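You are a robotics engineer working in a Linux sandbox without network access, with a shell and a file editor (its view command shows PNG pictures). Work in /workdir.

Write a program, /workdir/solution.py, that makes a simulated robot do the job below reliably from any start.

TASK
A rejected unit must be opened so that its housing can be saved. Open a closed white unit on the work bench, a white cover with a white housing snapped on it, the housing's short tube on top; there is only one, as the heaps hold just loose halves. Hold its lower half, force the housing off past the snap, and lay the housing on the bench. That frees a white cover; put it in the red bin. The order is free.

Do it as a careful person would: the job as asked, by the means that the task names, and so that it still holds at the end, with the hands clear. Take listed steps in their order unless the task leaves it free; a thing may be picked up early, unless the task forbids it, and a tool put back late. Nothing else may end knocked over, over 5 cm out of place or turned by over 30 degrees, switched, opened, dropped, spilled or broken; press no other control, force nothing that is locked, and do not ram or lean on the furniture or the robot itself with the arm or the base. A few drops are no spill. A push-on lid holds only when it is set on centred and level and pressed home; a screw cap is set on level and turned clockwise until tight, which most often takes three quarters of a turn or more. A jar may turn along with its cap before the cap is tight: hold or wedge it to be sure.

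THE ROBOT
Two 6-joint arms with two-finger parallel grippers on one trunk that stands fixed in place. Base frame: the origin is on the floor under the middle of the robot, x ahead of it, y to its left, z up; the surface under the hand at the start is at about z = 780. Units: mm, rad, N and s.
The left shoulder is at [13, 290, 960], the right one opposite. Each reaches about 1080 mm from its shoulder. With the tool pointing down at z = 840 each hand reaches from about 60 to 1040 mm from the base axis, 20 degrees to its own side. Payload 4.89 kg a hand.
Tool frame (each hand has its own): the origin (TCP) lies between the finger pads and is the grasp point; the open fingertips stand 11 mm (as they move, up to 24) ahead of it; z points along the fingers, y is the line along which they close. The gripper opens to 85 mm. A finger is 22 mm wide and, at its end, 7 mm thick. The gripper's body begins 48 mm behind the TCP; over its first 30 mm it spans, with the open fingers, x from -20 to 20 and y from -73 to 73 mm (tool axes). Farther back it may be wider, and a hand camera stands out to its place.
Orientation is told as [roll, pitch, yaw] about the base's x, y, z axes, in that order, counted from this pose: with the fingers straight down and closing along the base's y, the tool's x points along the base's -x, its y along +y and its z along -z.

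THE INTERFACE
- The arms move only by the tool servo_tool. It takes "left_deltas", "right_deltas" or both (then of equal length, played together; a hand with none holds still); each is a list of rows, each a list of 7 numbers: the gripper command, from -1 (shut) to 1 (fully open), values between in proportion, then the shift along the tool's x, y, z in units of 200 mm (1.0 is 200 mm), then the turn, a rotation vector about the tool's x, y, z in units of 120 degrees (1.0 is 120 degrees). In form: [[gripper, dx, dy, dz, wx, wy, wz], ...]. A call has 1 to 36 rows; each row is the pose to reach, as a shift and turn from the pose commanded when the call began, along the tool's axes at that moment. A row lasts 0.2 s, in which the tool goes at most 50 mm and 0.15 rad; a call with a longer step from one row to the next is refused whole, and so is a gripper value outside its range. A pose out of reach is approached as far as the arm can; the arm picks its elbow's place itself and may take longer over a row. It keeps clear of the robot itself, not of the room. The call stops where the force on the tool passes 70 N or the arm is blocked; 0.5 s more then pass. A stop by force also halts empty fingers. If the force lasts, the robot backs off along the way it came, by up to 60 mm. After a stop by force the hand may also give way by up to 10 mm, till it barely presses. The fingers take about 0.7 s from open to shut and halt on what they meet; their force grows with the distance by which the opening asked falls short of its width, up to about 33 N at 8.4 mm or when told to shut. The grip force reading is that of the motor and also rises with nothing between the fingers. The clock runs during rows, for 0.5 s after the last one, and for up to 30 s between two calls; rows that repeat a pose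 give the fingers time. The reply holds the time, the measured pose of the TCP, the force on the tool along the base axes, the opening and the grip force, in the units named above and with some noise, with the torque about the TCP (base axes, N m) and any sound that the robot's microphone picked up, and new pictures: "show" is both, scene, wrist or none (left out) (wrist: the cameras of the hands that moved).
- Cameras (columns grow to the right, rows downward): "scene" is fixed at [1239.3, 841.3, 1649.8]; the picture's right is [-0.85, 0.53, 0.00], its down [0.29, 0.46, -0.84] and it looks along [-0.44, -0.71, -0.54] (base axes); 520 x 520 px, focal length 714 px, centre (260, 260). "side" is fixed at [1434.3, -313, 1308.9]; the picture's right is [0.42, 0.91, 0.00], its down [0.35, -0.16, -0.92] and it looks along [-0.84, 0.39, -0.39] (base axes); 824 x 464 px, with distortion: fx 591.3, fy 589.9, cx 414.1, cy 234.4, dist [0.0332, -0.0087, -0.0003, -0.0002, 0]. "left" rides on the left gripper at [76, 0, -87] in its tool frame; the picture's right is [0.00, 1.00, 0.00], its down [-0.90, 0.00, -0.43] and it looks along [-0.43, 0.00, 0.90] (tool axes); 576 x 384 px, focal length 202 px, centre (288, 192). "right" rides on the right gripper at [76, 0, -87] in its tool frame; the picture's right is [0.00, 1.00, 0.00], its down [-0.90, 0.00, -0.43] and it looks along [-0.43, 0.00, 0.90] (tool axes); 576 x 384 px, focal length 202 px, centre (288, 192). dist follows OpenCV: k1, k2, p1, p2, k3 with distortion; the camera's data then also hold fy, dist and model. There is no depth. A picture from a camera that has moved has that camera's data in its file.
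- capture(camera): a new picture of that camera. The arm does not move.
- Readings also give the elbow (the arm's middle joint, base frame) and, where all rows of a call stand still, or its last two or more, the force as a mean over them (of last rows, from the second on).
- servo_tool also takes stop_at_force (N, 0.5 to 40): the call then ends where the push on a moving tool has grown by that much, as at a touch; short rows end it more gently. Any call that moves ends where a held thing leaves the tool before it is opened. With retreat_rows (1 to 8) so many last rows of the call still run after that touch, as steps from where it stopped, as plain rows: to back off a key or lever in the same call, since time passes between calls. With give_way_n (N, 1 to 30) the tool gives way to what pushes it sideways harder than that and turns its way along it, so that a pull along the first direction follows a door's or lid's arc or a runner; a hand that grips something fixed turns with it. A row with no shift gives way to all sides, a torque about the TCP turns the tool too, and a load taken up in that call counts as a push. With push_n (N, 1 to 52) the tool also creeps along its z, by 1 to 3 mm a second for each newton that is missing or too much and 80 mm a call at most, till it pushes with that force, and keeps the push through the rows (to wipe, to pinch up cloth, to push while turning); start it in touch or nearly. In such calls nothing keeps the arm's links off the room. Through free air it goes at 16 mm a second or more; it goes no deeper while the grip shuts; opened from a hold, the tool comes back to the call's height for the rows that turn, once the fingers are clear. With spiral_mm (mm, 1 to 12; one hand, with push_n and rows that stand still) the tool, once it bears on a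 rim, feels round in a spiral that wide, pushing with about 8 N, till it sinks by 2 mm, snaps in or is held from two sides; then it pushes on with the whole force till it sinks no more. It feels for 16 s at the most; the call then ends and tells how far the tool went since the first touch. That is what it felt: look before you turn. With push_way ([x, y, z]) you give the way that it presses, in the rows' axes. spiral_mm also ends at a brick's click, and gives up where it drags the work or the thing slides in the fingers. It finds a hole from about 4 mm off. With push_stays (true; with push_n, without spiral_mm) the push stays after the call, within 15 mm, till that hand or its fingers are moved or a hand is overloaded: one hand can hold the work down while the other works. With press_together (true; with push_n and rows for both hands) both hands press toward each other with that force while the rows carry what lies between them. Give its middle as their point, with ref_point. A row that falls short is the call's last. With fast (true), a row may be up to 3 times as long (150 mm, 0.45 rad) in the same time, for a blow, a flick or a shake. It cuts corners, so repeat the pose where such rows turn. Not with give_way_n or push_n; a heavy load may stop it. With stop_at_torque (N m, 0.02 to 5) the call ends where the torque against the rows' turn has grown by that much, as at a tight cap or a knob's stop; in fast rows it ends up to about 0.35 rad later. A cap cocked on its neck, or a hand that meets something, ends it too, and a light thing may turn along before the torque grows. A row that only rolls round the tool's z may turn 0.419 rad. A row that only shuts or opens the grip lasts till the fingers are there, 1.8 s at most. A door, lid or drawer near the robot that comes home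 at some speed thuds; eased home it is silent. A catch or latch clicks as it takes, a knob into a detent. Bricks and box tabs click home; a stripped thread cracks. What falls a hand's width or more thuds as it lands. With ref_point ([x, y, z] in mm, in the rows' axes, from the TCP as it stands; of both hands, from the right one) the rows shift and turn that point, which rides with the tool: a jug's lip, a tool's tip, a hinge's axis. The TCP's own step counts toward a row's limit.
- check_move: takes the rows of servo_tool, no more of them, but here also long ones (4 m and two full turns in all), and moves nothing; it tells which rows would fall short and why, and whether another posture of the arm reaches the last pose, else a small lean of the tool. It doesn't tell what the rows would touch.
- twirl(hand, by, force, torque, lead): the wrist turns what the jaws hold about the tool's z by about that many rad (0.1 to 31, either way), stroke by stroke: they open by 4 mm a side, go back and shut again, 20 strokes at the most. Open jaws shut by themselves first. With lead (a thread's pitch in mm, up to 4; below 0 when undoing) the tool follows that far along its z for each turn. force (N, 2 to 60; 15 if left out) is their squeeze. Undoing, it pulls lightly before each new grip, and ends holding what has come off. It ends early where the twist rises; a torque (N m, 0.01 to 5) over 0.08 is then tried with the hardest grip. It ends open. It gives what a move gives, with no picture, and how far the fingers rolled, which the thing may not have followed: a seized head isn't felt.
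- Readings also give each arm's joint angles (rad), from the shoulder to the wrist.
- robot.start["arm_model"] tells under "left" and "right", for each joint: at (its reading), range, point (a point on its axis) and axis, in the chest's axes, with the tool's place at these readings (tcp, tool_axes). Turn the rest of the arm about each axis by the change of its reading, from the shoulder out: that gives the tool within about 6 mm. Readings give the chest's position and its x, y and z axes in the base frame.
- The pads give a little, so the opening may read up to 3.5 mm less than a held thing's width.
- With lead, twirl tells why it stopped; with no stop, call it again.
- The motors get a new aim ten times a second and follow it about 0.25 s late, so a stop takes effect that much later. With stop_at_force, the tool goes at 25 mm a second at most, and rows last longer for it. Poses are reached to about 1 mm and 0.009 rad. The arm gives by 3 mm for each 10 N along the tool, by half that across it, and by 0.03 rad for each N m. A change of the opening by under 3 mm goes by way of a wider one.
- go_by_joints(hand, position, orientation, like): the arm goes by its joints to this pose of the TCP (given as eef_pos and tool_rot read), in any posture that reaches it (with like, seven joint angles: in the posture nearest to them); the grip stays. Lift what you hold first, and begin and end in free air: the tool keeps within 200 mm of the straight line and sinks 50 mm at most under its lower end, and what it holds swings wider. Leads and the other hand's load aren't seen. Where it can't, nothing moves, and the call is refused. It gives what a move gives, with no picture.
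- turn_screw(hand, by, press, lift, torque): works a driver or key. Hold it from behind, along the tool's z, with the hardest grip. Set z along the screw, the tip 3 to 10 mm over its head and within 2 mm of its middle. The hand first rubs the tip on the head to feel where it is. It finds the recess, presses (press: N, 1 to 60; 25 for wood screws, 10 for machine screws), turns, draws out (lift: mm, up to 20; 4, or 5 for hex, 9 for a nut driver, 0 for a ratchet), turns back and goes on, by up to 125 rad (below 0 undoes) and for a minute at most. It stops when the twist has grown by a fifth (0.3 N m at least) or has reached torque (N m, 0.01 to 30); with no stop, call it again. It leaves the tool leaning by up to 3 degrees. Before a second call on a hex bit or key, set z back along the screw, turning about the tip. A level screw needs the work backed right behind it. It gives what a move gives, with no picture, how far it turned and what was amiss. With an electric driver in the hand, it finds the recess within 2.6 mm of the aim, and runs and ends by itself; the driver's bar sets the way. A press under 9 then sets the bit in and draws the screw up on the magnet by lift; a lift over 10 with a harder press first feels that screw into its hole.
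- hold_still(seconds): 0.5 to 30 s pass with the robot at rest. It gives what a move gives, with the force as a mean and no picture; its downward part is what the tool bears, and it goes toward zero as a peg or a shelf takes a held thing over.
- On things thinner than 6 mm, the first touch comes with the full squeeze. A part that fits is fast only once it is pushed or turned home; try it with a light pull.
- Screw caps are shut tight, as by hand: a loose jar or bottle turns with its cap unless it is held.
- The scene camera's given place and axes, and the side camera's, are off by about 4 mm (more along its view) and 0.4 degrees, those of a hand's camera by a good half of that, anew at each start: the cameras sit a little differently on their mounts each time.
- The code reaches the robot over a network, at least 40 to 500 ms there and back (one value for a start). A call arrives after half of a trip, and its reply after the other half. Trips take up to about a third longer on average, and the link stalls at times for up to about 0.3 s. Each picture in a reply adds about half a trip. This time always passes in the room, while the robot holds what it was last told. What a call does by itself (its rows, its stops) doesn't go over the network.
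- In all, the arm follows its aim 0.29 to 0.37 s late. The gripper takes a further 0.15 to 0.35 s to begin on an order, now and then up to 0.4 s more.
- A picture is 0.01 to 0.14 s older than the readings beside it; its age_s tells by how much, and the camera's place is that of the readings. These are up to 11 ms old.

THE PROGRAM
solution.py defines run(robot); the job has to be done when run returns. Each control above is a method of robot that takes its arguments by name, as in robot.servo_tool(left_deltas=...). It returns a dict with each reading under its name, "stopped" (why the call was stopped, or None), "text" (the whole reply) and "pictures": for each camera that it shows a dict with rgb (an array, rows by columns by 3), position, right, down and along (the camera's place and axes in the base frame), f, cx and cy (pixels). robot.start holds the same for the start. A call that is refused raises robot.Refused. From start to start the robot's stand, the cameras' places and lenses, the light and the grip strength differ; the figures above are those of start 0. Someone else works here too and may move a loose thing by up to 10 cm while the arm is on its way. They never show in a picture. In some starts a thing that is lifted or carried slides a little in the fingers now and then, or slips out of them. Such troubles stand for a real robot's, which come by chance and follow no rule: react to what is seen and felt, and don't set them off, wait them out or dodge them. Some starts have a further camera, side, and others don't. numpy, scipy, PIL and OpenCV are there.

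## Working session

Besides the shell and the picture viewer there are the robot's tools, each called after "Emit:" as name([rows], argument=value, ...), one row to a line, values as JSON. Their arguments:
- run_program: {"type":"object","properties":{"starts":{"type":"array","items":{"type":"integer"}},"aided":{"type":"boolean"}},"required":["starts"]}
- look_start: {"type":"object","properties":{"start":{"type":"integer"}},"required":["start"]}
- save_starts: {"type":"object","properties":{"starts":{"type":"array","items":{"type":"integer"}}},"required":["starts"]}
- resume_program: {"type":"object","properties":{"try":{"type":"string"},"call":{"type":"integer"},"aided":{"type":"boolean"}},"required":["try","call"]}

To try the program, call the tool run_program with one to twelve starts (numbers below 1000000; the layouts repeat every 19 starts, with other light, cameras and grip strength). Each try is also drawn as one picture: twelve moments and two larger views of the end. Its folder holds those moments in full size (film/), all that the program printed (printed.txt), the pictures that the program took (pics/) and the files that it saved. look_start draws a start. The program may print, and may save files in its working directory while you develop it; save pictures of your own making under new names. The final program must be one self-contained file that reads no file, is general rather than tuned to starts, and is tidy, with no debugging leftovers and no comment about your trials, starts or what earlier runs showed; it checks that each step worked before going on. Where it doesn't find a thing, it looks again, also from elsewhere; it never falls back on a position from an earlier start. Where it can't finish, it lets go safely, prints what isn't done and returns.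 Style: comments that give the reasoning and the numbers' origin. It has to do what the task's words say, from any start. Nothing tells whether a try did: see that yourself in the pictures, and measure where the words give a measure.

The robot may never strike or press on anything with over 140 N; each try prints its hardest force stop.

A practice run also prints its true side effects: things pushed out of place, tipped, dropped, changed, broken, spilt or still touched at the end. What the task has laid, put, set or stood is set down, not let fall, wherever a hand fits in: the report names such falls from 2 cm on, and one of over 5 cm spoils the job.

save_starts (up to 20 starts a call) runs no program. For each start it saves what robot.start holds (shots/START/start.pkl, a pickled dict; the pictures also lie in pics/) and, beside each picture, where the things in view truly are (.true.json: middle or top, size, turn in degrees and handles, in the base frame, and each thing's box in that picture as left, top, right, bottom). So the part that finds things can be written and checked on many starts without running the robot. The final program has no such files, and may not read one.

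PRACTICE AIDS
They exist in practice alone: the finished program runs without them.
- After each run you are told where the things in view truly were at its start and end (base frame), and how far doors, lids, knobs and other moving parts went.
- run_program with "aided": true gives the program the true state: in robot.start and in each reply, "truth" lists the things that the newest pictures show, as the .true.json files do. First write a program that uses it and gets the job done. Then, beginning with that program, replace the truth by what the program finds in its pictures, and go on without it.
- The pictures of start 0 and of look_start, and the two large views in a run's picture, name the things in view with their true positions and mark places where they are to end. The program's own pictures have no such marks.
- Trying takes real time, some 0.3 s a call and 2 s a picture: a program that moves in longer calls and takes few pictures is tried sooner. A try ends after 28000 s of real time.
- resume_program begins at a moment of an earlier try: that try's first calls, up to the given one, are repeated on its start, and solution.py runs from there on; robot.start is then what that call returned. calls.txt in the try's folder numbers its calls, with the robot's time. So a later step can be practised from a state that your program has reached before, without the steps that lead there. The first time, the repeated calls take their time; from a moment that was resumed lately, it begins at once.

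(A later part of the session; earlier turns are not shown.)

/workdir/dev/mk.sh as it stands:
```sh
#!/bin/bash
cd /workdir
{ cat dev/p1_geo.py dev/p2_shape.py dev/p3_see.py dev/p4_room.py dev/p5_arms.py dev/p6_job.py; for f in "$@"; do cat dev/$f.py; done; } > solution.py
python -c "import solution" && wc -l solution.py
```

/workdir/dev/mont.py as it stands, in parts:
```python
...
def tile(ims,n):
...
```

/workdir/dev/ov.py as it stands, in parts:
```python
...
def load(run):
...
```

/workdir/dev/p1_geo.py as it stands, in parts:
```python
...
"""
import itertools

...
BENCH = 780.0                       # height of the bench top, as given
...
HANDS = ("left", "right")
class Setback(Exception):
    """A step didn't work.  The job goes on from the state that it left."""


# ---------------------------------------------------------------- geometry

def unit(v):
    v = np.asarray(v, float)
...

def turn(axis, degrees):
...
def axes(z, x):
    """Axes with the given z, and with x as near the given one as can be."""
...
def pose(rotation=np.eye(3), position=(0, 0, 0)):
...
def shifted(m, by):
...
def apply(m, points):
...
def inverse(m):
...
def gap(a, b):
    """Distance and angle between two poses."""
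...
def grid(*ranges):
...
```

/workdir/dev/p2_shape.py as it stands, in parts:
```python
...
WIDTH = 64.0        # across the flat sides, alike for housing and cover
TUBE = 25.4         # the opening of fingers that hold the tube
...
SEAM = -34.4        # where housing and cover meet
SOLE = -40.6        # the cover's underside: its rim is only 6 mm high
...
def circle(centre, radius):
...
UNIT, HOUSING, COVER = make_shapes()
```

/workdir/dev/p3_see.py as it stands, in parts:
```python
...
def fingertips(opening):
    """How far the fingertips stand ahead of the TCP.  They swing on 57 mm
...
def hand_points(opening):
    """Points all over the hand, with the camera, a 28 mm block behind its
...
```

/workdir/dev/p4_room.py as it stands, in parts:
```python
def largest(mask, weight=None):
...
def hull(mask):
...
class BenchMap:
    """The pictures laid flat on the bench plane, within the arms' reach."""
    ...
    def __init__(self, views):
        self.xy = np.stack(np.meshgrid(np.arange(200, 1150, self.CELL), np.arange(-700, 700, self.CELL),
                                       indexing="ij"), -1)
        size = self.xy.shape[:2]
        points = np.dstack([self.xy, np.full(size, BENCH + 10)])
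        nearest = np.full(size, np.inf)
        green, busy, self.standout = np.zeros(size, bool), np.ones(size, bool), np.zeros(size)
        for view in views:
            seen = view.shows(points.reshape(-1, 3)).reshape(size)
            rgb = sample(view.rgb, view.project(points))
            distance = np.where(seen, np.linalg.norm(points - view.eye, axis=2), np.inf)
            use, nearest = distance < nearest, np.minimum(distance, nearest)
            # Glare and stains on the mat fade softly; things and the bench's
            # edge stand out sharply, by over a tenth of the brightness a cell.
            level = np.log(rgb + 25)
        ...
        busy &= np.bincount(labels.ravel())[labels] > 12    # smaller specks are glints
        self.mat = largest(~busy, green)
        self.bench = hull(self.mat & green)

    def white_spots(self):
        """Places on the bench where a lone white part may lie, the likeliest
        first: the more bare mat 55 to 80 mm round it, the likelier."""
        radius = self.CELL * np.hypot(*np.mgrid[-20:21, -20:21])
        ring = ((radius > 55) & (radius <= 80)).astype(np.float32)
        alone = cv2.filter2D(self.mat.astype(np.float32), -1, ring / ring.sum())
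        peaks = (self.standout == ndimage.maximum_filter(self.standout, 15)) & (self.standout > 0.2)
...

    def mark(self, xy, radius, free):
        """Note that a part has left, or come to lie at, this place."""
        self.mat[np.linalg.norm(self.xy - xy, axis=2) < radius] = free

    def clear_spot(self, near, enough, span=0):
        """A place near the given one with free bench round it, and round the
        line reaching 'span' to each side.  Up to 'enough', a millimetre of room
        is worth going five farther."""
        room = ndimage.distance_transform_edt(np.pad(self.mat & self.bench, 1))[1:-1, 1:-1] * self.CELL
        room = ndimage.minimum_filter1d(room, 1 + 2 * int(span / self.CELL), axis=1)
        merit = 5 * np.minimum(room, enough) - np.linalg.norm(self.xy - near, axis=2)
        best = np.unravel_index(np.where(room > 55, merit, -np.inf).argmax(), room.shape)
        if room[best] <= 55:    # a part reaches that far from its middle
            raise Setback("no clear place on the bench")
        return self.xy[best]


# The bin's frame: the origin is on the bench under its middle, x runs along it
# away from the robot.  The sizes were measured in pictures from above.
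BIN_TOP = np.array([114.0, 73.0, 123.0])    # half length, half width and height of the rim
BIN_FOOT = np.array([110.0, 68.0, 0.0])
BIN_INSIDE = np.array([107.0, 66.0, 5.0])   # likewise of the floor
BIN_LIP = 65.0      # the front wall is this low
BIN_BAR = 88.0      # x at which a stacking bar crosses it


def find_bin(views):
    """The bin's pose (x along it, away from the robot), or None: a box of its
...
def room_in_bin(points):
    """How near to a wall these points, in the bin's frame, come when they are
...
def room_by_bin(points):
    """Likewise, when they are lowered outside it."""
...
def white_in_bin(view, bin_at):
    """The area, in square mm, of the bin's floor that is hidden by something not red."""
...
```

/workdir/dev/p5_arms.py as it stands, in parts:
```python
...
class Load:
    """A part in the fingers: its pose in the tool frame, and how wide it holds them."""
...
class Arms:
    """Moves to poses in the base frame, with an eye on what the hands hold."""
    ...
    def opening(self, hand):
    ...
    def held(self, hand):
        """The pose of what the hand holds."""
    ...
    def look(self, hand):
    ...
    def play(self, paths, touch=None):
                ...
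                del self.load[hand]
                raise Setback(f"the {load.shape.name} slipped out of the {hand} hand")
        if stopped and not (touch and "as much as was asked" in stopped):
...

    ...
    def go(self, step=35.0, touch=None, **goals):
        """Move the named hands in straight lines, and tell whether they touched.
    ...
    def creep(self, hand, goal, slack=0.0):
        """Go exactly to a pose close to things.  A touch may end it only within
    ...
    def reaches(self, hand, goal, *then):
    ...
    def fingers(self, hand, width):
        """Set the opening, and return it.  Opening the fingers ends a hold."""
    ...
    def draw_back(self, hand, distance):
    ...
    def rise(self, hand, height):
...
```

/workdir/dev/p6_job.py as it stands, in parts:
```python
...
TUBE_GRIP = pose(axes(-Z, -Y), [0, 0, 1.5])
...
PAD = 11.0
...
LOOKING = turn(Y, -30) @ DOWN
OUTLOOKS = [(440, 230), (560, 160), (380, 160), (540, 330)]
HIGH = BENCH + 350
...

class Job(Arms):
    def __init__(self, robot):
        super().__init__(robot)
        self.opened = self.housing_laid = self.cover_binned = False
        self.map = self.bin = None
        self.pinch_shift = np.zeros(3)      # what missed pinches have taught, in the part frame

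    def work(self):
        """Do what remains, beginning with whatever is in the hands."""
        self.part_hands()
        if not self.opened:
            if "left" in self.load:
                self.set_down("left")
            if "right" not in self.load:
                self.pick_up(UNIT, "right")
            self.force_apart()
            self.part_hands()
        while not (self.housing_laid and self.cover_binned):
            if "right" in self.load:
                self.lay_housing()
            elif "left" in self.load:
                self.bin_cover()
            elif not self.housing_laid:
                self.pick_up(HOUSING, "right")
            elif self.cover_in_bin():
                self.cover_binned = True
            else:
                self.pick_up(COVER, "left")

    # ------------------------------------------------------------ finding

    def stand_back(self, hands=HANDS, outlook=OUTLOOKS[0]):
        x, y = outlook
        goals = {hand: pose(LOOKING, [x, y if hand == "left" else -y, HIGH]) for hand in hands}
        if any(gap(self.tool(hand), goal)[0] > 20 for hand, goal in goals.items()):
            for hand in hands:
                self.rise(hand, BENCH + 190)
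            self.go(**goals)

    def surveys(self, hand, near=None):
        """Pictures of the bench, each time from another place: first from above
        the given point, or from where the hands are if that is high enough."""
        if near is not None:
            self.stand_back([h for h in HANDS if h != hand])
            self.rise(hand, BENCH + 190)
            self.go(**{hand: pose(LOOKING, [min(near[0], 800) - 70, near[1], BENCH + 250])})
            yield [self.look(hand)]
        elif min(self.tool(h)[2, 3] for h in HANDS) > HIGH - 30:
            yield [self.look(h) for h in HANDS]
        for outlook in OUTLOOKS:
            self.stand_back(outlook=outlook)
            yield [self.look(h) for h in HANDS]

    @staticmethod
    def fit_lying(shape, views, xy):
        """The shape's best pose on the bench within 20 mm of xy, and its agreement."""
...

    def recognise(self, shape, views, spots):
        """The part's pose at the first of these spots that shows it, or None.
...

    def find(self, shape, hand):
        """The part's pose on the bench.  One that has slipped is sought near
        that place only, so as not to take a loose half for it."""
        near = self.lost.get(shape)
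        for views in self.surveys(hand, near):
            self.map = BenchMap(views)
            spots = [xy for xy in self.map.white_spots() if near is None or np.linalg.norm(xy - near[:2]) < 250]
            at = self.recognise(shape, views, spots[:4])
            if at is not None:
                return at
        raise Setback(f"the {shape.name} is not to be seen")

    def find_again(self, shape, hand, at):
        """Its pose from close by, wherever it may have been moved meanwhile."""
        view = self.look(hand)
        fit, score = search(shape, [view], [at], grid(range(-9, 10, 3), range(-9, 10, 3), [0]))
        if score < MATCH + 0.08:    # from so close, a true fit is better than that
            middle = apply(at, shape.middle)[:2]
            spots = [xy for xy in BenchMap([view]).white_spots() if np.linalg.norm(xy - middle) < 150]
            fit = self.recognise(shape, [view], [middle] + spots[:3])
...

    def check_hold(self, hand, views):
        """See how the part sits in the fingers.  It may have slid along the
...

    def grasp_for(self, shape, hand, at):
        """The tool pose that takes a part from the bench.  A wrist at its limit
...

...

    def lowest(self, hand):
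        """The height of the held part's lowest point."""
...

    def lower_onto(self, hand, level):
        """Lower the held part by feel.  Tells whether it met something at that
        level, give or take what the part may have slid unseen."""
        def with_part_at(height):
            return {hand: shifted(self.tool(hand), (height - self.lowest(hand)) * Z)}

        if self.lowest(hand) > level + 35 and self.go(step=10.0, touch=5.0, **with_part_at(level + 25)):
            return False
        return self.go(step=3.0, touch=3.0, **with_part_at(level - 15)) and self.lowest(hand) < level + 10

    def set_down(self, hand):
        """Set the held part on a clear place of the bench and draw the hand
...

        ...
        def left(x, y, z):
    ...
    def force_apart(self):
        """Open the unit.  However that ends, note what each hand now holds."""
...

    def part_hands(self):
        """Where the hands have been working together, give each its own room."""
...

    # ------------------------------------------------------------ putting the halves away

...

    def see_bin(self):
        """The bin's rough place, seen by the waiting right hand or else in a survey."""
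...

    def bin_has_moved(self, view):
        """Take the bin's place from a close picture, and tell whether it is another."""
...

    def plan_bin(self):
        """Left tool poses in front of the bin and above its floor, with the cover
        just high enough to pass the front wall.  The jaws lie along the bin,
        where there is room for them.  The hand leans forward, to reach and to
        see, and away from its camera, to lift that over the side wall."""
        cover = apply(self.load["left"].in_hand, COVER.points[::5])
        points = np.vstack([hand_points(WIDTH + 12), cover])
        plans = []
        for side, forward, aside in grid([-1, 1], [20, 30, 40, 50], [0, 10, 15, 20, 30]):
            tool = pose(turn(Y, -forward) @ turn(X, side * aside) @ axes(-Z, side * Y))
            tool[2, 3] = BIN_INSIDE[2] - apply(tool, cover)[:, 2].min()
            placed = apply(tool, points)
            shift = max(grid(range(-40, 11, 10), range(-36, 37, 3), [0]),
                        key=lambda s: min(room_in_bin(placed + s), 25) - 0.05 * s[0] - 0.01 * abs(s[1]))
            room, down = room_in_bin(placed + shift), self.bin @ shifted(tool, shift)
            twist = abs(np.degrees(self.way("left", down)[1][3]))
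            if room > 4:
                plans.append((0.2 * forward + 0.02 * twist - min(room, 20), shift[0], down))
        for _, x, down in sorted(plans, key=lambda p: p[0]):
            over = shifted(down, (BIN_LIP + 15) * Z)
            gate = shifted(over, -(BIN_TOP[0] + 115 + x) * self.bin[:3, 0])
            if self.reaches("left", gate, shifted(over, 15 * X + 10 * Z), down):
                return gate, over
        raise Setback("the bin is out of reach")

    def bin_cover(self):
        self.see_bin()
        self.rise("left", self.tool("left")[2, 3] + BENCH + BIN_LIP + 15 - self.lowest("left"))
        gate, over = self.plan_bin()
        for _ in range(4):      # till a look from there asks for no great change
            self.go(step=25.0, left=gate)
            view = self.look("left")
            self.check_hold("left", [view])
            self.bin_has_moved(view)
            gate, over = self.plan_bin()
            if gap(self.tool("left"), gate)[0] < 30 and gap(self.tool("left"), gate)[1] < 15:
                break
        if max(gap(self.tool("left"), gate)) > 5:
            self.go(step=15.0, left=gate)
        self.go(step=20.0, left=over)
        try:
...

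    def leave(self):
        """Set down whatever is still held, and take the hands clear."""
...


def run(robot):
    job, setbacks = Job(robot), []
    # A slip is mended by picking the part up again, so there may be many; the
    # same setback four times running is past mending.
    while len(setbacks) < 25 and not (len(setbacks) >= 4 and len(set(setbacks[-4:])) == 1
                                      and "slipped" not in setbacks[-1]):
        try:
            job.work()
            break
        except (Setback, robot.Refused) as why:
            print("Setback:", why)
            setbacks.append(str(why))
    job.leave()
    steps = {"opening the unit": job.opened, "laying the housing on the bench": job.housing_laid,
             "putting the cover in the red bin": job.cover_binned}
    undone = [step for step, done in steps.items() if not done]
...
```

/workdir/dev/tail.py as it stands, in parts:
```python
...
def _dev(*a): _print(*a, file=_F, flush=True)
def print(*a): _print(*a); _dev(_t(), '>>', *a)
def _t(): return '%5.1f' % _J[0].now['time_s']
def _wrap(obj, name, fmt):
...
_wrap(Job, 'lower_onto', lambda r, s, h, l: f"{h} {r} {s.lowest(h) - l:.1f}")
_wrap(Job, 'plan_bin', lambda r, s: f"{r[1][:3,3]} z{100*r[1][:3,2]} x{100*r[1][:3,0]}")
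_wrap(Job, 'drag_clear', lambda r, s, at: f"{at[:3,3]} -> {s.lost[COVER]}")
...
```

```bash
cd /workdir; python - <<'E'
import re
def sub(s,a,b,new):
    i=s.index(a); j=s.index(b,i) if b else len(s); return s[:i]+new+s[j:]
s=open('dev/p4_room.py').read()
s=s.replace('''        self.mat = largest(~busy, green)
        self.bench = hull(self.mat & green)
''','''        self.mat = largest(~busy, green)
        self.bench = hull(self.mat & green)
        self.clutter = np.isfinite(nearest) & ~self.mat

    def read(self, layer, xy):
        """A layer's values at these places."""
        cells = np.round((np.asarray(xy) - self.xy[0, 0]) / self.CELL).astype(int)
        return layer[tuple(np.moveaxis(np.clip(cells, 0, np.array(layer.shape) - 1), -1, 0))]
''')
s=sub(s,'    def mark(self','\n\n# The bin','''    def mark(self, xy, radius, free):
        """Note that a part has left, or come to lie at, this place."""
        disc = np.linalg.norm(self.xy - xy, axis=2) < radius
        self.mat[disc], self.clutter[disc] = free, not free

    def room(self):
        """How far each cell is from the nearest thing or edge."""
        return ndimage.distance_transform_edt(np.pad(self.mat & self.bench, 1))[1:-1, 1:-1] * self.CELL

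    def clear_spot(self, near, enough, span=0):
        """A place near the given one with free bench round it, and round the
        line reaching 'span' to each side.  Up to 'enough', a millimetre of room
        is worth going five farther."""
        room = ndimage.minimum_filter1d(self.room(), 1 + 2 * int(span / self.CELL), axis=1)
        merit = 5 * np.minimum(room, enough) - np.linalg.norm(self.xy - near, axis=2)
        best = np.unravel_index(np.where(room > 55, merit, -np.inf).argmax(), room.shape)
        if room[best] <= 55:    # a part reaches that far from its middle
            raise Setback("no clear place on the bench")
        return self.xy[best]

    def way_out(self, xy, length):
        """The straight way of this length from xy that keeps farthest from things."""
        room = np.minimum(self.room(), length)
        ways = circle((0, 0), length)
        along = self.read(room, xy + ways[:, None] * np.linspace(0, 1, 20)[:, None])
        return np.r_[ways[np.sqrt(along).sum(1).argmax()], 0]
''')
open('dev/p4_room.py','w').write(s)

s=open('dev/p6_job.py').read()
s=sub(s,'class Job(Arms):','    # ------------------------------------------------------------ finding','''class Job(Arms):
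    def __init__(self, robot):
        super().__init__(robot)
        self.opened = self.housing_laid = self.cover_binned = False
        self.map = self.first_map = self.bin = None
        self.pinch_shift = np.zeros(3)      # what missed pinches have taught, in the part frame

    def steps_left(self):
        """The steps that can be taken next, first one that empties a hand.  Each
        begins with whatever is in the hands, and is done or raises a Setback."""
        if not self.opened:
            return [self.open_unit]
        housing = [] if self.housing_laid else [self.lay_housing]
        cover = [] if self.cover_binned else [self.bin_cover]
        return housing + cover if "right" in self.load else cover + housing

    def open_unit(self):
        self.part_hands()
        if "right" not in self.load:
            self.pick_up(UNIT, "right")
        self.force_apart()

    def lay_housing(self):
        self.part_hands()
        if "right" not in self.load:
            self.pick_up(HOUSING, "right")
        at = self.find_again(HOUSING, "right", self.set_down("right"))
        self.map.mark(apply(at, HOUSING.middle)[:2], 55, free=False)
        del self.lost[HOUSING]
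        self.housing_laid = True

    def bin_cover(self):
        self.part_hands()
        if "left" not in self.load and not self.cover_in_bin():
            self.pick_up(COVER, "left")
        if "left" in self.load:
            self.put_in_bin()
            if not self.cover_in_bin():
                raise Setback("the cover is not to be seen in the bin")
        self.cover_binned = True

''')
s=sub(s,'    def surveys(self','    @staticmethod\n    def fit_lying','''    def surveys(self, hand, near=None):
        """Pictures of the bench, each time from another place: from where the
        hands are, if that is high enough, from the outlooks and from above the
        given point."""
        if min(self.tool(h)[2, 3] for h in HANDS) > HIGH + 20:
            yield [self.look(h) for h in HANDS]
        for outlook in OUTLOOKS:
            self.stand_back(outlook=outlook)
            yield [self.look(h) for h in HANDS]
            if near is not None and outlook == OUTLOOKS[0]:
                self.go(**{hand: pose(LOOKING, [min(near[0], 800) - 130, near[1], BENCH + 250])})
                yield [self.look(hand)]

''')
s=sub(s,'    def find(self','    def find_again','''    def find(self, shape, hand):
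        """The part's pose on the bench.  So that a loose half is never taken for
        one that has slipped, that is sought only near where it fell, and only
        where the bench was bare before."""
        near, all_views = self.lost.get(shape), []
        for views in self.surveys(hand, near):
            all_views += views
            self.map = BenchMap(all_views)
            spots = self.map.white_spots()
            if near is not None:
                spots = [xy for xy in spots if np.linalg.norm(xy - near[:2]) < 300
                         and self.first_map.read(self.first_map.clutter, circle(xy, 20)).mean() < 0.7]
            at = self.recognise(shape, views, spots[:4])
            if at is not None:
                self.first_map = self.first_map or self.map
                return at
        raise Setback(f"the {shape.name} is not to be seen")

''')
s=sub(s,'    def grasp_for','    def lowest','''    def tube_grasp(self, at):
        """The grasp on the tube.  A wrist at its limit may take it a little turned."""
        for spin in (0, -15, 15):
            grasp = at @ TUBE_GRIP @ pose(turn(Z, spin))
            if self.reaches("right", grasp):
                return grasp
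        raise Setback("the tube is out of reach")

    def flats_grasp(self, at):
        """The grasp across the flat sides of a cover that lies on the bench, or
        None if there is no room for it.  The hand fits into the bin only with
        its camera over the round end, and best if it leans that way too."""
        round_end = unit(at[:3, 1] * [1, 1, 0])
        # The pads' corner, just off the bench, goes as near the boss as the boss's height allows.
        corner = np.r_[apply(at, [0, 6 if at[2, 2] > 0 else -2, SOLE])[:2], BENCH + 1]
        for lean, spin in grid([30, 0], [0, -7, 7]):
            rotation = turn(Z, spin) @ axes(-Z - np.tan(np.radians(lean)) * round_end, round_end)
            tip = [PAD if lean else corner @ round_end - apply(at, [0, 2, SOLE]) @ round_end, 0, fingertips(WIDTH)]
            grasp = pose(rotation, corner - rotation @ tip)
            hand = apply(grasp, hand_points(WIDTH + 16))
            low = hand[(hand[:, 2] < BENCH + 95) & (hand @ round_end > corner @ round_end + 60)]
            if (room_by_bin(apply(inverse(self.bin), hand)) > 6 and self.map.read(self.map.mat, low[:, :2]).all()
                    and self.reaches("left", grasp)):
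                return grasp
        return None

    def hover(self, shape, hand, at):
        """Look down on the part, and follow it till it is where it was last seen."""
        for _ in range(4):
            if shape is COVER:      # with the fingers above the bin's walls
                place = np.r_[apply(at, [0, 0, SOLE])[:2], BENCH + BIN_TOP[2] + 25]
                goals = [pose(turn(Z, spin) @ axes(-Z, at[:3, 1]), place) for spin in (0, -20, 20)]
                self.go(left=next((goal for goal in goals if self.reaches(hand, goal)), goals[0]))
            else:
                self.go(right=self.tube_grasp(at) @ pose(position=-70 * Z))
            before, at = at, self.find_again(shape, hand, at)
            distance, spin = gap(before, at)
            if distance < 12 and spin < 10:
                break
        self.map.mark(apply(at, shape.middle)[:2], 60 if shape is COVER else 70, free=True)
        return at

    def pick_up(self, shape, hand):
        # The tube gets 11 mm of play a side, the cover 8.
        width, wide_open = (WIDTH, WIDTH + 16) if shape is COVER else (TUBE, TUBE + 22)
        for laden in list(self.load):
            self.set_down(laden)
        self.fingers(hand, 85)
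        at = self.find(shape, hand)
        self.stand_back([h for h in HANDS if h != hand and self.tool(h)[2, 3] < HIGH - 30])
        self.fingers(hand, wide_open)
        at = self.hover(shape, hand, at)
        grasp = self.flats_grasp(at) if shape is COVER else self.tube_grasp(at)
        if grasp is None:
            self.drag_clear(at)
            raise Setback("there was no room to take the cover; it has been slid into the open")
        try:
            self.go(**{hand: grasp @ pose(position=-45 * Z)})
            self.creep(hand, grasp, slack=4)
            if abs(self.fingers(hand, 0) - width) > 2:
                raise Setback(f"the fingers missed the {shape.name}")
        except Setback:
            self.fingers(hand, wide_open)
            self.draw_back(hand, 70)
            if shape is COVER:
                self.drag_clear(self.hover(shape, hand, at))
            raise
        self.load[hand] = Load(shape, inverse(self.tool(hand)) @ at, self.opening(hand))
        self.lost.pop(shape, None)
        self.go(step=15.0, **{hand: shifted(self.tool(hand), 30 * Z)})

    def drag_clear(self, at):
        """Slide a cover that lies too close to something into the open.  The shut
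        fingers lean that way, so that their leading edge hooks into its hole."""
        hole = apply(at, [0, 0, SEAM if at[2, 2] > 0 else SOLE])
        way = self.map.way_out(apply(at, COVER.middle)[:2], 110)
        hooks = []
        for veer, camera in grid([0, -25, 25, -50, 50], [1, -1]):
            ahead = turn(Z, veer) @ unit(way)
            rotation = axes(-Z - 0.45 * ahead, camera * ahead)
            hook = pose(rotation, hole + 2 * ahead - rotation @ [camera * PAD, 0, fingertips(0)])
            room = room_by_bin(apply(inverse(self.bin) @ hook, hand_points(0)))
            if self.reaches("left", shifted(hook, 100 * Z), hook):
                hooks.append((min(room, 15) - 0.05 * abs(veer) - camera, hook))
        if not hooks:
            raise Setback("the cover is out of reach")
        hook = max(hooks, key=lambda h: h[0])[1]
        self.fingers("left", 0)
        self.go(left=shifted(hook, 125 * Z))
        self.go(step=20.0, left=shifted(hook, 30 * Z))
        try:
            if self.go(step=2.0, touch=3.0, left=shifted(hook, -8 * Z)) and self.tool("left")[2, 3] < hook[2, 3] + 8:
                self.go(step=6.0, left=shifted(self.tool("left"), way - Z))    # the arm's give turns 1 mm into 3 N
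                self.lost[COVER] = hole + way
        finally:
            self.rise("left", BENCH + 150)

''')
s=sub(s,'    def lower_onto','    def set_down','''    def lower_onto(self, hand, level):
        """Lower the held part by feel.  Tells whether that ended within 15 mm of
        the level: the part may have slid unseen, or a finger may land first."""
        def with_part_at(height):
            return {hand: shifted(self.tool(hand), (height - self.lowest(hand)) * Z)}

        if self.lowest(hand) > level + 35 and self.go(step=10.0, touch=5.0, **with_part_at(level + 25)):
            return False
        return self.go(step=3.0, touch=3.0, **with_part_at(level - 15)) and self.lowest(hand) < level + 15

''')
s=sub(s,'    # ------------------------------------------------------------ putting the halves away','    def see_bin','''    # ------------------------------------------------------------ the bin

''')
s=sub(s,'    def plan_bin','    def leave','''    def plan_bin(self):
        """Left tool poses in the bin's frame, with the cover just high enough to
        pass the front wall: before the bin, midway between its side walls, and
        over the place for the cover.  The jaws lie along the bin, where there is
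        room for them.  The hand leans forward, to reach and to see, and away
        from its camera, to lift that over the side wall."""
        cover = apply(self.load["left"].in_hand, COVER.points[::5])
        points = np.vstack([hand_points(WIDTH + 12), cover])
        lift = (BIN_LIP + 15) * Z

        def best_shift(placed, xs):
            shift = max(grid(xs, range(-36, 37, 3), [0]),
                        key=lambda s: min(room_in_bin(placed + s), 25) - 0.05 * s[0] - 0.01 * abs(s[1]))
            return shift, room_in_bin(placed + shift)

        plans = []
        for side, forward, aside in grid([-1, 1], range(10, 51, 10), range(0, 21, 5)):
            tool = pose(turn(Y, -forward) @ turn(X, side * aside) @ axes(-Z, side * Y))
            tool[2, 3] = BIN_INSIDE[2] - apply(tool, points)[:, 2].min()
            placed = apply(tool, points)
            shift, room = best_shift(placed + 5 * Z, range(-40, 11, 10))
            twist = abs(np.degrees(self.way("left", self.bin @ tool)[1][3]))
            if room > 0:
                entry = best_shift(placed + lift, shift[:1])[0]
                plans.append((0.1 * abs(forward - 20) + 0.02 * twist - min(room, 18),
                              shifted(tool, entry + lift), shifted(tool, shift + lift)))
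        for _, entry, over in sorted(plans, key=lambda p: p[0]):
            gate = shifted(entry, -(BIN_TOP[0] + 115 + entry[0, 3]) * X)
            # With 15 mm to spare, as the bin's place is only roughly known.
            if self.reaches("left", *(self.bin @ p for p in (gate, shifted(over, 15 * X), shifted(over, -lift)))):
                return gate, entry, over
        raise Setback("the bin is out of reach")

    def put_in_bin(self):
        self.see_bin()
        self.rise("left", self.tool("left")[2, 3] + BENCH + BIN_LIP + 15 - self.lowest("left"))
        gate, entry, over = self.plan_bin()
        for _ in range(4):      # till a look from there asks for no great change
            self.go(step=25.0, left=self.bin @ gate)
            view = self.look("left")
            self.check_hold("left", [view])
            self.bin_has_moved(view)
            gate, entry, over = self.plan_bin()
            distance, spin = gap(self.tool("left"), self.bin @ gate)
            if distance < 30 and spin < 15:
                break
        if max(gap(self.tool("left"), self.bin @ gate)) > 5:
            self.go(step=15.0, left=self.bin @ gate)
        self.go(step=20.0, left=self.bin @ entry)
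        way_up = shifted(self.tool("left"), 60 * Z - 30 * X)
        try:
            if self.bin_has_moved(self.look("left")):
                raise Setback("the bin has been moved")
            if gap(self.tool("left"), self.bin @ over)[0] > 2:
                self.go(step=15.0, left=self.bin @ over)
            if not self.lower_onto("left", BENCH + BIN_INSIDE[2]):
                raise Setback("the hand met the bin before the cover reached its floor")
            self.lost[COVER] = apply(self.held("left"), COVER.middle)
            self.fingers("left", WIDTH + 12)
        finally:
            self.rise("left", BENCH + over[2, 3])
            self.go(step=20.0, left=way_up)

    def cover_in_bin(self):
        """Look for the cover on the bin's floor, if it left the hand near it.
        A wall may hide it in one picture and glare may feign it in one, so two
        of three must agree."""
        self.see_bin()
        if np.linalg.norm(self.lost[COVER][:2] - self.bin[:2, 3]) > 220:
            return False
        self.rise("left", BENCH + 200)
        self.fingers("left", 85)
        side = 1 if self.tool("left")[:3, 0] @ self.bin[:3, 1] > 0 else -1
        areas = []
        for x in (-180, -120, -60):
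            goal = self.bin @ pose(turn(Y, -30) @ axes(-Z, side * Y), [x, -70 * side, 210])
            if self.reaches("left", goal):
                self.go(left=goal)
                view = self.look("left")
                self.bin_has_moved(view)
                areas.append(white_in_bin(view, self.bin))
        return sum(area > 2200 for area in areas) > len(areas) / 2     # half of the cover's area

''')
s=sub(s,'def run(robot)',None,'''def run(robot):
    job, patience = Job(robot), collections.defaultdict(lambda: 30)
    while steps := [step for step in job.steps_left() if patience[step] > 0]:
        try:
            steps[0]()
        except (Setback, robot.Refused) as why:
            print("Setback:", why)
            # A slip comes by chance; anything else may well come again.
            patience[steps[0]] -= 1 if isinstance(why, Slip) else 3
    job.leave()
    steps = {"opening the unit": job.opened, "laying the housing on the bench": job.housing_laid,
             "putting the cover in the red bin": job.cover_binned}
    undone = [step for step, done in steps.items() if not done]
    print("Not done: " + ", ".join(undone) if undone else "Done: housing on the bench, cover in the red bin.")
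''')
open('dev/p6_job.py','w').write(s)

s=open('dev/p1_geo.py').read()
s=s.replace('import itertools','import collections\nimport itertools')
s=s.replace('''from the state that it left."""
''','''from the state that it left."""


class Slip(Setback):
    """A part has fallen out of the fingers."""
''')
open('dev/p1_geo.py','w').write(s)
s=open('dev/p5_arms.py').read()
s=s.replace('raise Setback(f"the {load.shape.name} slipped','raise Slip(f"the {load.shape.name} slipped')
open('dev/p5_arms.py','w').write(s)
s=open('dev/tail.py').read()
s=s.replace('''f"{r[1][:3,3]} z{100*r[1][:3,2]} x{100*r[1][:3,0]}")''','''f"{r[1][:3,3]} {r[2][:3,3]} z{100*r[1][:3,2]} x{100*r[1][:3,0]}")
_wrap(Job, 'flats_grasp', lambda r, s, at: 'None' if r is None else f"{r[:3,3]} z{100*r[:3,2]}")
_pl = Arms.play
def _pl2(self, paths, touch=None):
    try: r = _pl(self, paths, touch)
    except Slip: _dev(_t(), 'lost', {k.name: v for k, v in self.lost.items()}); raise
    if r and _VERB: _dev(_t(), 'touch', [self.tool(h)[:3, 3] for h in paths], [self.now[h + '_ft_force'] for h in paths])
    if self.now['time_s'] > 1500: raise SystemExit
    return r
Arms.play = _pl2; _VERB = False''')
open('dev/tail.py','w').write(s)
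E
cat > dev/resume.py <<'E'

_VERB = True
_i0 = Job.__init__
def _i1(self, robot):
    _i0(self, robot)
    self.opened = self.housing_laid = True
    self.lost[COVER] = np.array([722., 93, 887])
    self.grip['left'] = -1.0
    self.first_map = BenchMap([self.look('right')]); self.first_map.clutter[:] = False
Job.__init__ = _i1
E
dev/mk.sh tail resume; rm -f dev.txt
```

```text
1236 solution.py
```

Emit:
resume_program(try="011_start2", call=127, aided=true)

```text
start 2: the program ran to its end; ended at 547 s after 235 calls; force stops 1, the hardest at 70 N; side effects: none; picture: runs/012_start2/film.png
truly, at the start (base frame, mm): plastic cover middle [541.0, -157.0, 789.0], turned -89.0 degrees; reject bin middle [850.0, 115.0, 842.0], turned -90.0 degrees; spray bottle trigger middle [720.0, -353.0, 1005.0], turned to -0.0 degrees (shut 0.0, open 20.0); plastic housing middle [545.0, -147.0, 814.0], turned -89.0 degrees; spray bottle middle [720.0, -390.0, 915.0], turned -90.0 degrees
truly, at the end (base frame, mm): plastic cover middle [780.0, 88.0, 794.0], turned 67.0 degrees; reject bin middle [850.0, 115.0, 842.0], turned -90.0 degrees; spray bottle trigger middle [720.0, -353.0, 1005.0], turned to -0.0 degrees (shut 0.0, open 20.0); plastic housing middle [522.0, -31.0, 797.0], turned -98.0 degrees; spray bottle middle [720.0, -390.0, 915.0], turned -90.0 degrees
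truly, parts that move: spray bottle trigger turns from 0 (shut) to 20 (open) degrees: -0 at the start, -0 to -0 on the way, -0 at the end; ink pad lid turns from 180 (shut) to 0 (open) degrees: -0 at the start, -0 to -0 on the way, -0 at the end
Setback: there was no room to take the cover; it has been slid into the open
Setback: the cover slipped out of the left hand
Setback: there was no room to take the cover; it has been slid into the open
Setback: the cover slipped out of the left hand
Setback: the cover slipped out of the left hand
Setback: there was no room to take the cover; it has been slid into the open
Setback: the bin has been moved
Setback: the cover slipped out of the left hand
Done: housing on the bench, cover in the red bin.
```

```bash
cd /workdir; cut -c1-170 runs/012_start2/dev.txt | grep -v 'search housing'
```

```text
192.0 find_bin v[1] [854.5 116.3] 1.4
199.2 find_bin v[2] [845.9 113.7] -0.6
199.2 white_in_bin 1188
201.3 find_bin v[3] [850.2 113.7] -0.9
201.3 white_in_bin 56
203.4 find_bin v[4] [849.7 115.4] -0.4
203.4 white_in_bin 996
208.6 search cover v[5, 6] 0.41 [528.4 -22.8 823.7] n[ 0.4 -5.3 99.9] u[100.    1.   -0.4]
208.6 search cover v[5, 6] 0.26 [753.6 379.1 829. ] n[ 3.5 15.8 98.7] u[95.8 27.7 -7.8]
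208.6 search cover v[5, 6] 0.24 [704.9 -95.3 842. ] n[-15.3   1.4  98.8] u[-98.8   1.1 -15.3]
208.6 search cover v[5, 6] 0.21 [ 716.7 -146.   834.6] n[-15.   -8.5  98.5] u[-97.7 -13.7 -16. ]
217.4 search cover v[7] 0.38 [540.  -67.6 734. ] n[ 19.9 -46.5 -86.3] u[97.5  0.7 22.1]
217.4 search cover v[7] 0.27 [748.  378.  829.9] n[-27.8   1.5  96. ] u[-33.8  93.4 -11.3]
217.4 search cover v[7] 0.54 [691.5  82.  744.4] n[   0.4    1.  -100. ] u[99.3 12.1  0.5]
227.2 search cover v[8] 0.55 [688.4  80.1 745.7] n[ -3.8   0.7 -99.9] u[99.2 12.3 -3.7]
227.2 flats_grasp None
230.3 fingers left 0.2
240.9 touch [array([689. ,  78.6, 808.3])] [[0.4, -0.1, 1.6]]
247.6 drag_clear [688.4  80.1 745.7] -> [599.5  17.2 786.3]
247.6 >> Setback: there was no room to take the cover; it has been slid into the open
247.6 find_bin v[9] [854.6 117.9] 2.6
254.1 search cover v[10, 11] 0.37 [528.6 -22.8 823.6] n[ 0.3 -5.6 99.8] u[100.    1.7  -0.2]
254.1 search cover v[10, 11] 0.41 [607.2  21.1 821.3] n[ -2.   -2.4 100. ] u[-100.     2.    -1.9]
254.1 search cover v[10, 11] 0.22 [702.6 155.6 821.9] n[23.1 28.7 93. ] u[ 94.4  16.7 -28.6]
254.1 search cover v[10, 11] 0.23 [ 721.1 -150.   829.4] n[-10.3 -23.9  96.5] u[-96.6 -20.7 -15.5]
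263.9 search cover v[12] 0.43 [529.4 -24.1 814.9] n[-4.2 -1.  99.9] u[99.9 -1.1  4.2]
263.9 search cover v[12] 0.52 [605.1  20.  745.1] n[  -0.2    0.9 -100. ] u[ 98.8 -15.7  -0.3]
273.3 search cover v[13] 0.59 [603.1  19.3 745.9] n[ -2.8   2.  -99.9] u[ 98.8 -14.8  -3. ]
273.3 flats_grasp [604.   16.5 798.8] z[   0.    0. -100.]
282.6 fingers left 63.9
284.2 find_bin v[14] [852.1 120.5] -1.5
286.2 plan_bin [-10.   -6.  121.1] [-10.  -24.  121.1] z[ 33.  -25.9 -90.8] x[ -8.9 -96.6  24.3]
289.2 search cover v[15] 0.13 [628.6  73.9 872.4] n[-14.2 -97.2  18.6] u[92.7 -6.5 37. ]
289.2 check_hold left False off [ 6.9 -0.5  5.8] rot [ 127.5   -1.8 -124.9]
289.2 find_bin v[15] [844.2 112.3] -0.8
289.2 plan_bin [-10.   -6.  121.1] [-10.  -24.  121.1] z[ 33.  -25.9 -90.8] x[ -8.9 -96.6  24.3]
292.1 lost {'cover': array([626. , 128. , 890.7])}
292.1 >> Setback: the cover slipped out of the left hand
292.1 find_bin v[16] [857.8 120.8] 0.7
299.8 search cover v[17, 18] 0.24 [522.6 -37.6 824.1] n[ 2.  -6.7 99.8] u[-97.5  21.9   3.5]
299.8 search cover v[17, 18] 0.37 [670.5  96.6 749.2] n[   1.4   -0.5 -100. ] u[91.9 39.5  1.1]
299.8 search cover v[17, 18] 0.22 [696.1  -0.3 829.2] n[ 24.6 -36.4  89.8] u[-88.6 -46.    5.6]
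299.8 search cover v[17, 18] 0.28 [752.8 379.6 829.4] n[ 5.1 18.6 98.1] u[ 95.3  28.4 -10.3]
309.4 search cover v[19] 0.38 [525.2 -24.  818.6] n[-1.6 -3.2 99.9] u[ 98.8 -15.5   1.1]
309.4 search cover v[19] 0.25 [760.  379.5 750.5] n[  4.2   6.  -99.7] u[-94.4 -32.4  -5.9]
309.4 search cover v[19] 0.48 [666.5  95.6 826.4] n[ 5.3 -3.1 99.8] u[-87.2 -48.8   3.2]
319.0 search cover v[20] 0.56 [665.7  93.6 819.4] n[-14.1   0.6  99. ] u[-87.9 -46.  -12.3]
320.5 search cover v[21] 0.56 [665.5  94.2 819.9] n[-14.9   2.9  98.8] u[-88.4 -45.2 -12. ]
320.5 flats_grasp None
323.6 fingers left 0.0
332.5 touch [array([669.8,  94.6, 808.2])] [[0.6, -1.1, 2.1]]
339.1 drag_clear [665.5  94.2 819.9] -> [560.7  94.5 785.9]
339.1 >> Setback: there was no room to take the cover; it has been slid into the open
339.1 find_bin v[22] [857.6 120. ] 1.1
349.5 search cover v[23, 24] 0.48 [567.2  95.5 824.7] n[ -0.4  -2.  100. ] u[-98.9 -15.1  -0.7]
359.2 search cover v[25] 0.59 [561.6  94.6 822. ] n[-13.2   8.6  98.7] u[-98.3 -13.7 -12. ]
359.2 flats_grasp [567.2  89.1 798.8] z[   0.    0. -100.]
368.4 fingers left 64.3
369.9 find_bin v[26] [861.7 120.8] 0.7
372.0 plan_bin [  0.   -9.  128.9] [  0.  -21.  128.9] z[ 33.7 -17.4 -92.5] x[ -5.9 -98.5  16.3]
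374.5 search cover v[27] 0.61 [630.6  89.6 924.3] n[-23.5 -54.   80.8] u[-95.   -4.7 -30.8]
374.5 check_hold left True off [-2.3  0.7 27.8] rot [  -3.6 -132.5    0.6]
374.5 find_bin v[27] [844.6 112.6] -0.1
374.5 plan_bin [-10.    0.  119.6] [-10.  -21.  119.6] z[ 17.1 -17.4 -97. ] x[ -3.  -98.5  17.1]
378.6 lost {'cover': array([617.2, 122.6, 885.4])}
378.6 >> Setback: the cover slipped out of the left hand
378.6 find_bin v[28] [860.3 121.6] 0.1
386.6 search cover v[29, 30] 0.43 [602.6  73.7 749.5] n[  4.5   5.2 -99.8] u[ 96.1 -27.4   2.9]
395.9 search cover v[31] 0.55 [600.8  68.7 746.3] n[  3.6   1.4 -99.9] u[ 95.5 -29.5   3. ]
395.9 flats_grasp [598.7  66.2 798.8] z[   0.    0. -100.]
404.4 fingers left 64.1
405.9 find_bin v[32] [858.7 119. ] 0.6
408.0 plan_bin [-10.   -6.  122.4] [-10.  -24.  122.4] z[ 33.  -25.9 -90.8] x[ -8.9 -96.6  24.3]
411.0 search cover v[33] 0.45 [648.6 100.9 850.7] n[ 30.1 -21.1 -93. ] u[95.2  0.4 30.8]
411.0 check_hold left True off [ 6.6 -0.2  9.2] rot [ 129.3   -2.1 -123. ]
411.0 find_bin v[33] [844.6 112.2] -0.0
411.0 plan_bin [-10.   -6.  123.2] [-10.  -24.  123.2] z[ 33.  -25.9 -90.8] x[ -8.9 -96.6  24.3]
416.3 lost {'cover': array([713.1, 112.8, 889.4])}
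416.3 >> Setback: the cover slipped out of the left hand
416.3 find_bin v[34] [856.7 119.8] 1.3
422.4 find_bin v[35] [846.2 113.9] -0.9
422.4 white_in_bin 1188
424.4 find_bin v[36] [850.9 114.6] -0.9
424.4 white_in_bin 80
426.4 find_bin v[37] [849.8 115.6] -0.2
426.4 white_in_bin 1016
431.7 search cover v[38, 39] 0.25 [524.5 -21.6 751.7] n[ -0.5  -4.3 -99.9] u[-97.   24.5  -0.6]
431.7 search cover v[38, 39] 0.40 [668.9  74.6 822.4] n[ -2.9  -1.1 100. ] u[-91.4 -40.5  -3.1]
431.7 search cover v[38, 39] 0.28 [753.6 379.3 829.2] n[ 2.7 16.4 98.6] u[95.9 27.3 -7.2]
431.7 search cover v[38, 39] 0.22 [ 716.6 -146.   834.4] n[-14.1 -10.2  98.5] u[-97.9 -13.3 -15.4]
440.4 search cover v[40] 0.34 [547.7  -4.7 844.5] n[52.8 -2.2 84.9] u[ 81.8 -25.8 -51.5]
440.4 search cover v[40] 0.54 [670.6  73.5 742.2] n[   1.9    1.1 -100. ] u[96.  28.1  2.1]
450.3 search cover v[41] 0.56 [666.   72.3 746. ] n[  -2.7    1.2 -100. ] u[96.  27.8 -2.3]
450.3 flats_grasp None
453.7 fingers left 0.0
464.1 touch [array([665.7,  71. , 808. ])] [[0.0, -0.1, 0.7]]
470.9 drag_clear [666.   72.3 746. ] -> [563.1  36.  786.6]
470.9 >> Setback: there was no room to take the cover; it has been slid into the open
470.9 find_bin v[42] [859.4 120.1] 0.0
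477.3 search cover v[43, 44] 0.41 [569.2  40.  821.9] n[ -1.6  -1.6 100. ] u[-99.3 -12.   -1.8]
477.3 search cover v[43, 44] 0.26 [523.1 -24.2 750.6] n[ -0.1  -6.8 -99.8] u[-97.8  20.6  -1.3]
477.3 search cover v[43, 44] 0.23 [701.5 152.8 822.4] n[32.4 23.2 91.7] u[ 80.2 -58.1 -13.7]
477.3 search cover v[43, 44] 0.21 [696.5   1.3 829.6] n[26.  20.5 94.4] u[ 91.6  25.7 -30.8]
486.9 search cover v[45] 0.41 [522.6 -26.6 819.2] n[-3.1 -3.6 99.9] u[ 99.3 -11.5   2.7]
486.9 search cover v[45] 0.49 [572.5  38.6 741.3] n[   1.5    0.3 -100. ] u[99.8  6.1  1.5]
496.7 search cover v[46] 0.49 [568.3  37.3 746. ] n[  3.1   2.5 -99.9] u[99.8  6.   3.2]
496.7 search cover v[46] 0.56 [560.9  37.5 822. ] n[-18.6   4.9  98.1] u[-97.2 -15.4 -17.6]
500.1 search cover v[47] 0.56 [562.3  38.9 823.1] n[-15.   10.1  98.3] u[-98.2 -13.3 -13.6]
500.1 flats_grasp [568.6  32.8 798.8] z[   0.    0. -100.]
509.5 fingers left 64.2
511.1 find_bin v[48] [893.7 121.7] 2.6
513.3 plan_bin [  0.   -6.  127.7] [  0.  -21.  127.7] z[ 33.7 -17.4 -92.5] x[ -5.9 -98.5  16.3]
516.2 search cover v[49] 0.60 [661.   83.6 923.5] n[-22.7 -55.9  79.7] u[-93.7  -9.8 -33.5]
516.2 check_hold left True off [-2.7  0.4 26. ] rot [  -3.9 -133.6   -1.6]
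516.2 find_bin v[49] [844.9 112.6] -0.2
516.2 plan_bin [-10.    0.  118.3] [-10.  -18.  118.3] z[ 17.1 -17.4 -97. ] x[ -3.  -98.5  17.1]
519.9 search cover v[50] 0.61 [611.8 107.2 920.9] n[-11.9 -17.   97.8] u[-98.4 -11.3 -14. ]
519.9 check_hold left True off [ 1.7 -0.4 26.2] rot [  -6.7 -109.6   -3.8]
519.9 find_bin v[50] [843.9 110.8] -1.1
519.9 plan_bin [-10.   -6.  117.9] [-10.  -24.  117.9] z[ 33.  -25.9 -90.8] x[ -8.9 -96.6  24.3]
526.4 find_bin v[51] [856.1 112.4] -0.3
528.9 >> Setback: the bin has been moved
528.9 find_bin v[52] [860.6 120.9] -0.2
528.9 plan_bin [-10.   -6.  117.9] [-10.  -24.  117.9] z[ 33.  -25.9 -90.8] x[ -8.9 -96.6  24.3]
532.4 lost {'cover': array([690.4, 120.1, 898.7])}
532.4 >> Setback: the cover slipped out of the left hand
532.4 find_bin v[53] [857.9 119.6] 1.4
538.2 find_bin v[54] [846.1 113.9] -0.6
538.2 white_in_bin 3804
540.1 find_bin v[55] [847.8 114.2] -0.8
540.1 white_in_bin 3832
542.2 find_bin v[56] [849.2 114.9] -0.2
542.2 white_in_bin 4988
546.6 >> Done: housing on the bench, cover in the red bin.
time 546.6
```

```bash
cd /workdir; python dev/ov.py 012 8 13 20 25 15w 27w 33w 49w 50w 51w 27 50; grep -v 'servo_tool\|capture\|check_move' runs/012_start2/calls.txt | head; tail -5 runs/012_start2/printed.txt; ls runs/012_start2
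```

```text
Setback: the cover slipped out of the left hand
Setback: there was no room to take the cover; it has been slid into the open
Setback: the bin has been moved
Setback: the cover slipped out of the left hand
Done: housing on the bench, cover in the red bin.
calls.txt
dev.txt
film
film.png
log.pkl
pics
printed.txt
solution.py
```

View /workdir/v/z.png

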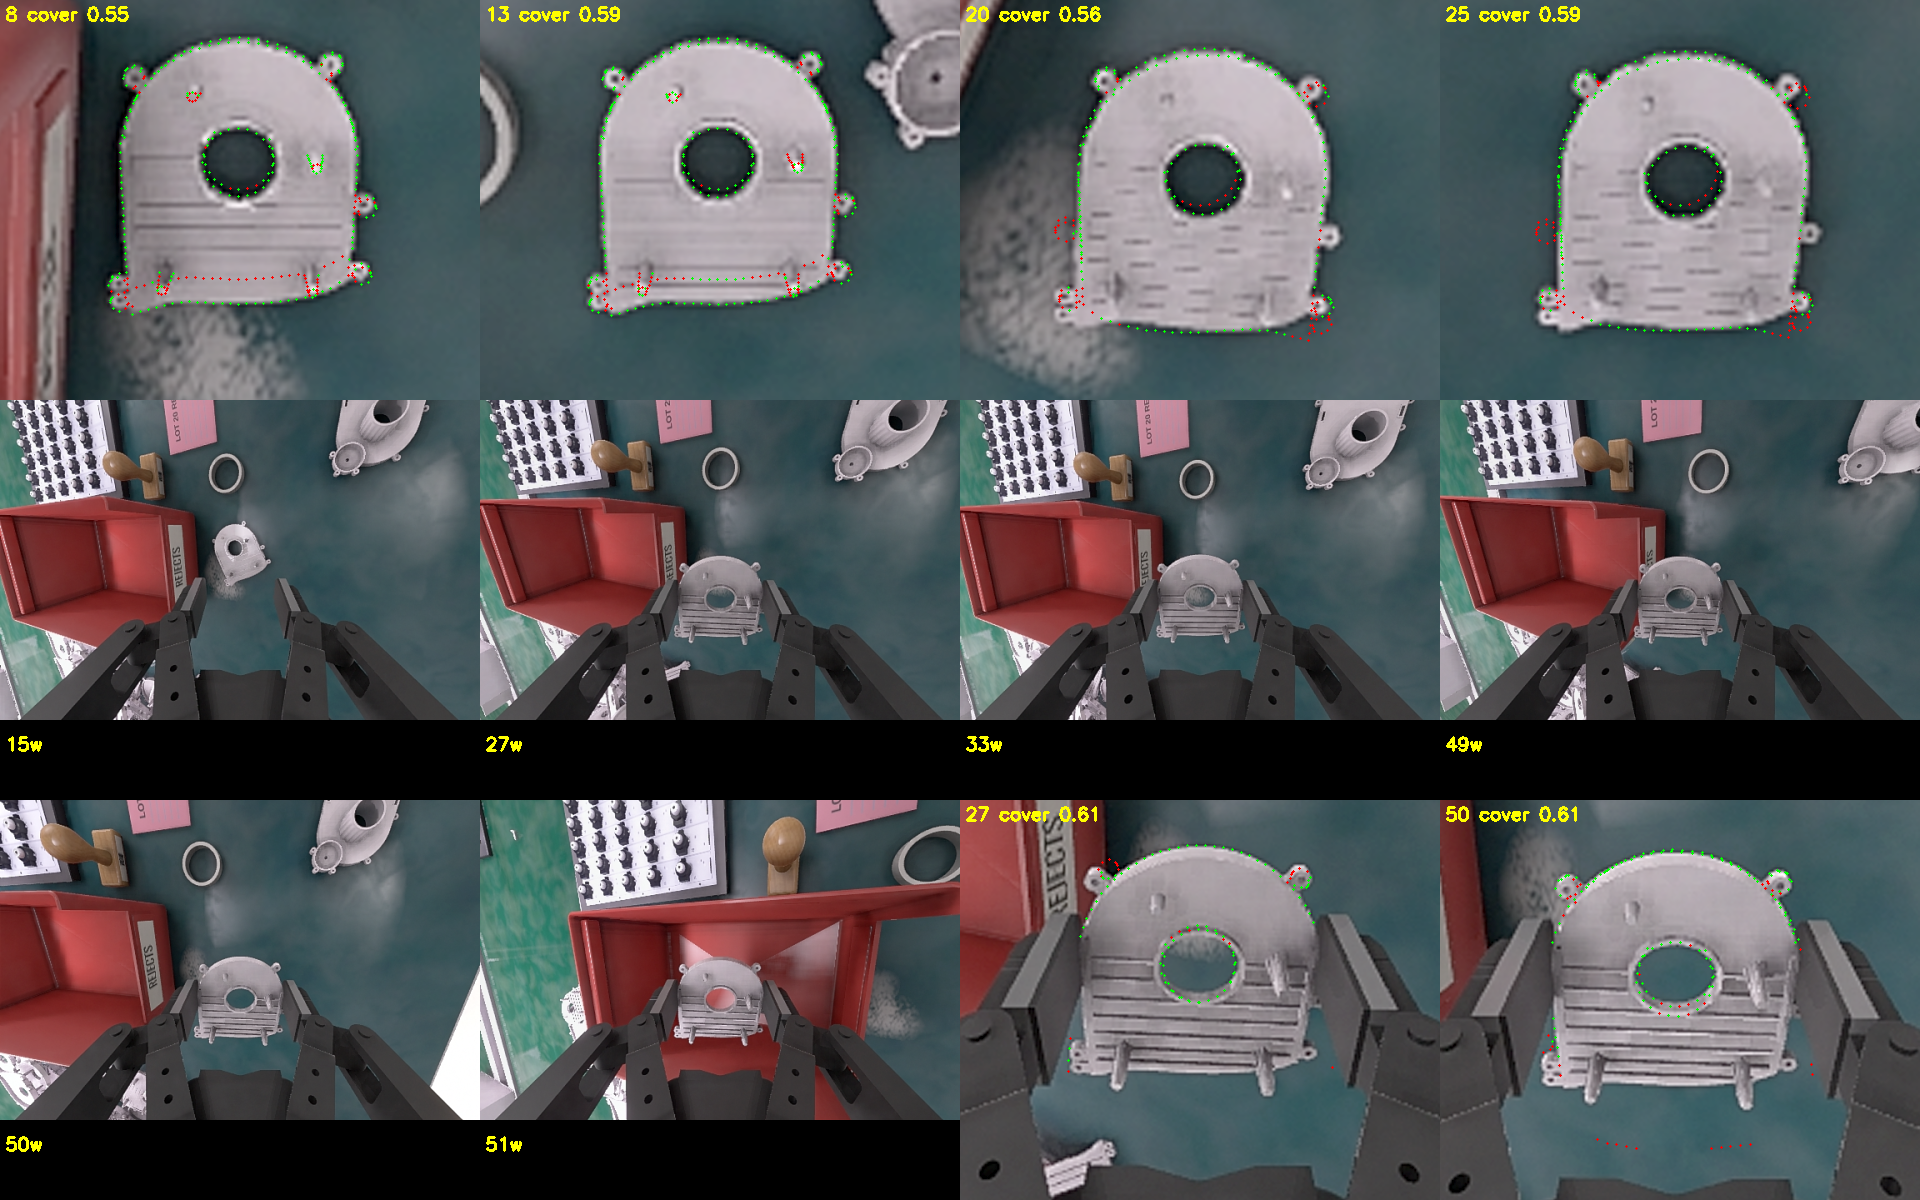

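```bash
cd /workdir; cat > dev/t13.py <<'E'
exec(open('dev/ov.py').read().split("if __name__")[0])
V=load('012')
ims=[]
for ks,kh in (([5,6,7],8),([10,11,12],13),([23,24],25),([29,30],31)):
    m=BenchMap([V[k] for k in ks]); at=max(V[kh].e['fits'],key=lambda f:f[2])[1]
    m.mark(apply(at,COVER.middle)[:2],60,True)
    im=np.dstack([m.mat*120+m.bench*40]*3).astype(np.uint8)
    round_end=unit(at[:3,1]*[1,1,0]); corner=np.r_[apply(at,[0,-2,SOLE])[:2],BENCH+1]
    rot=axes(-Z-np.tan(np.radians(30))*round_end,round_end); g=pose(rot,corner-rot@[PAD,0,fingertips(WIDTH)])
    hand=apply(g,hand_points(80)); low=hand[(hand[:,2]<BENCH+95)&(hand@round_end>corner@round_end+60)]
    im=cv2.resize(im,None,fx=2,fy=2,interpolation=0)
    for p in low: cv2.circle(im,(int((p[1]+700)/2),int((p[0]-200)/2)),1,(0,255,0) if m.read(m.mat,p[:2]) else (0,0,255),-1)
    print(low[~m.read(m.mat,low[:,:2])][:,2].min()-BENCH)
    ims.append(im[20:420,150:630])
cv2.imwrite('v/z.png',tile(ims,4))
E
python dev/t13.py
```

```text
47.76060292216107
70.5041409288093
47.76060292216107
47.76060292216107
```

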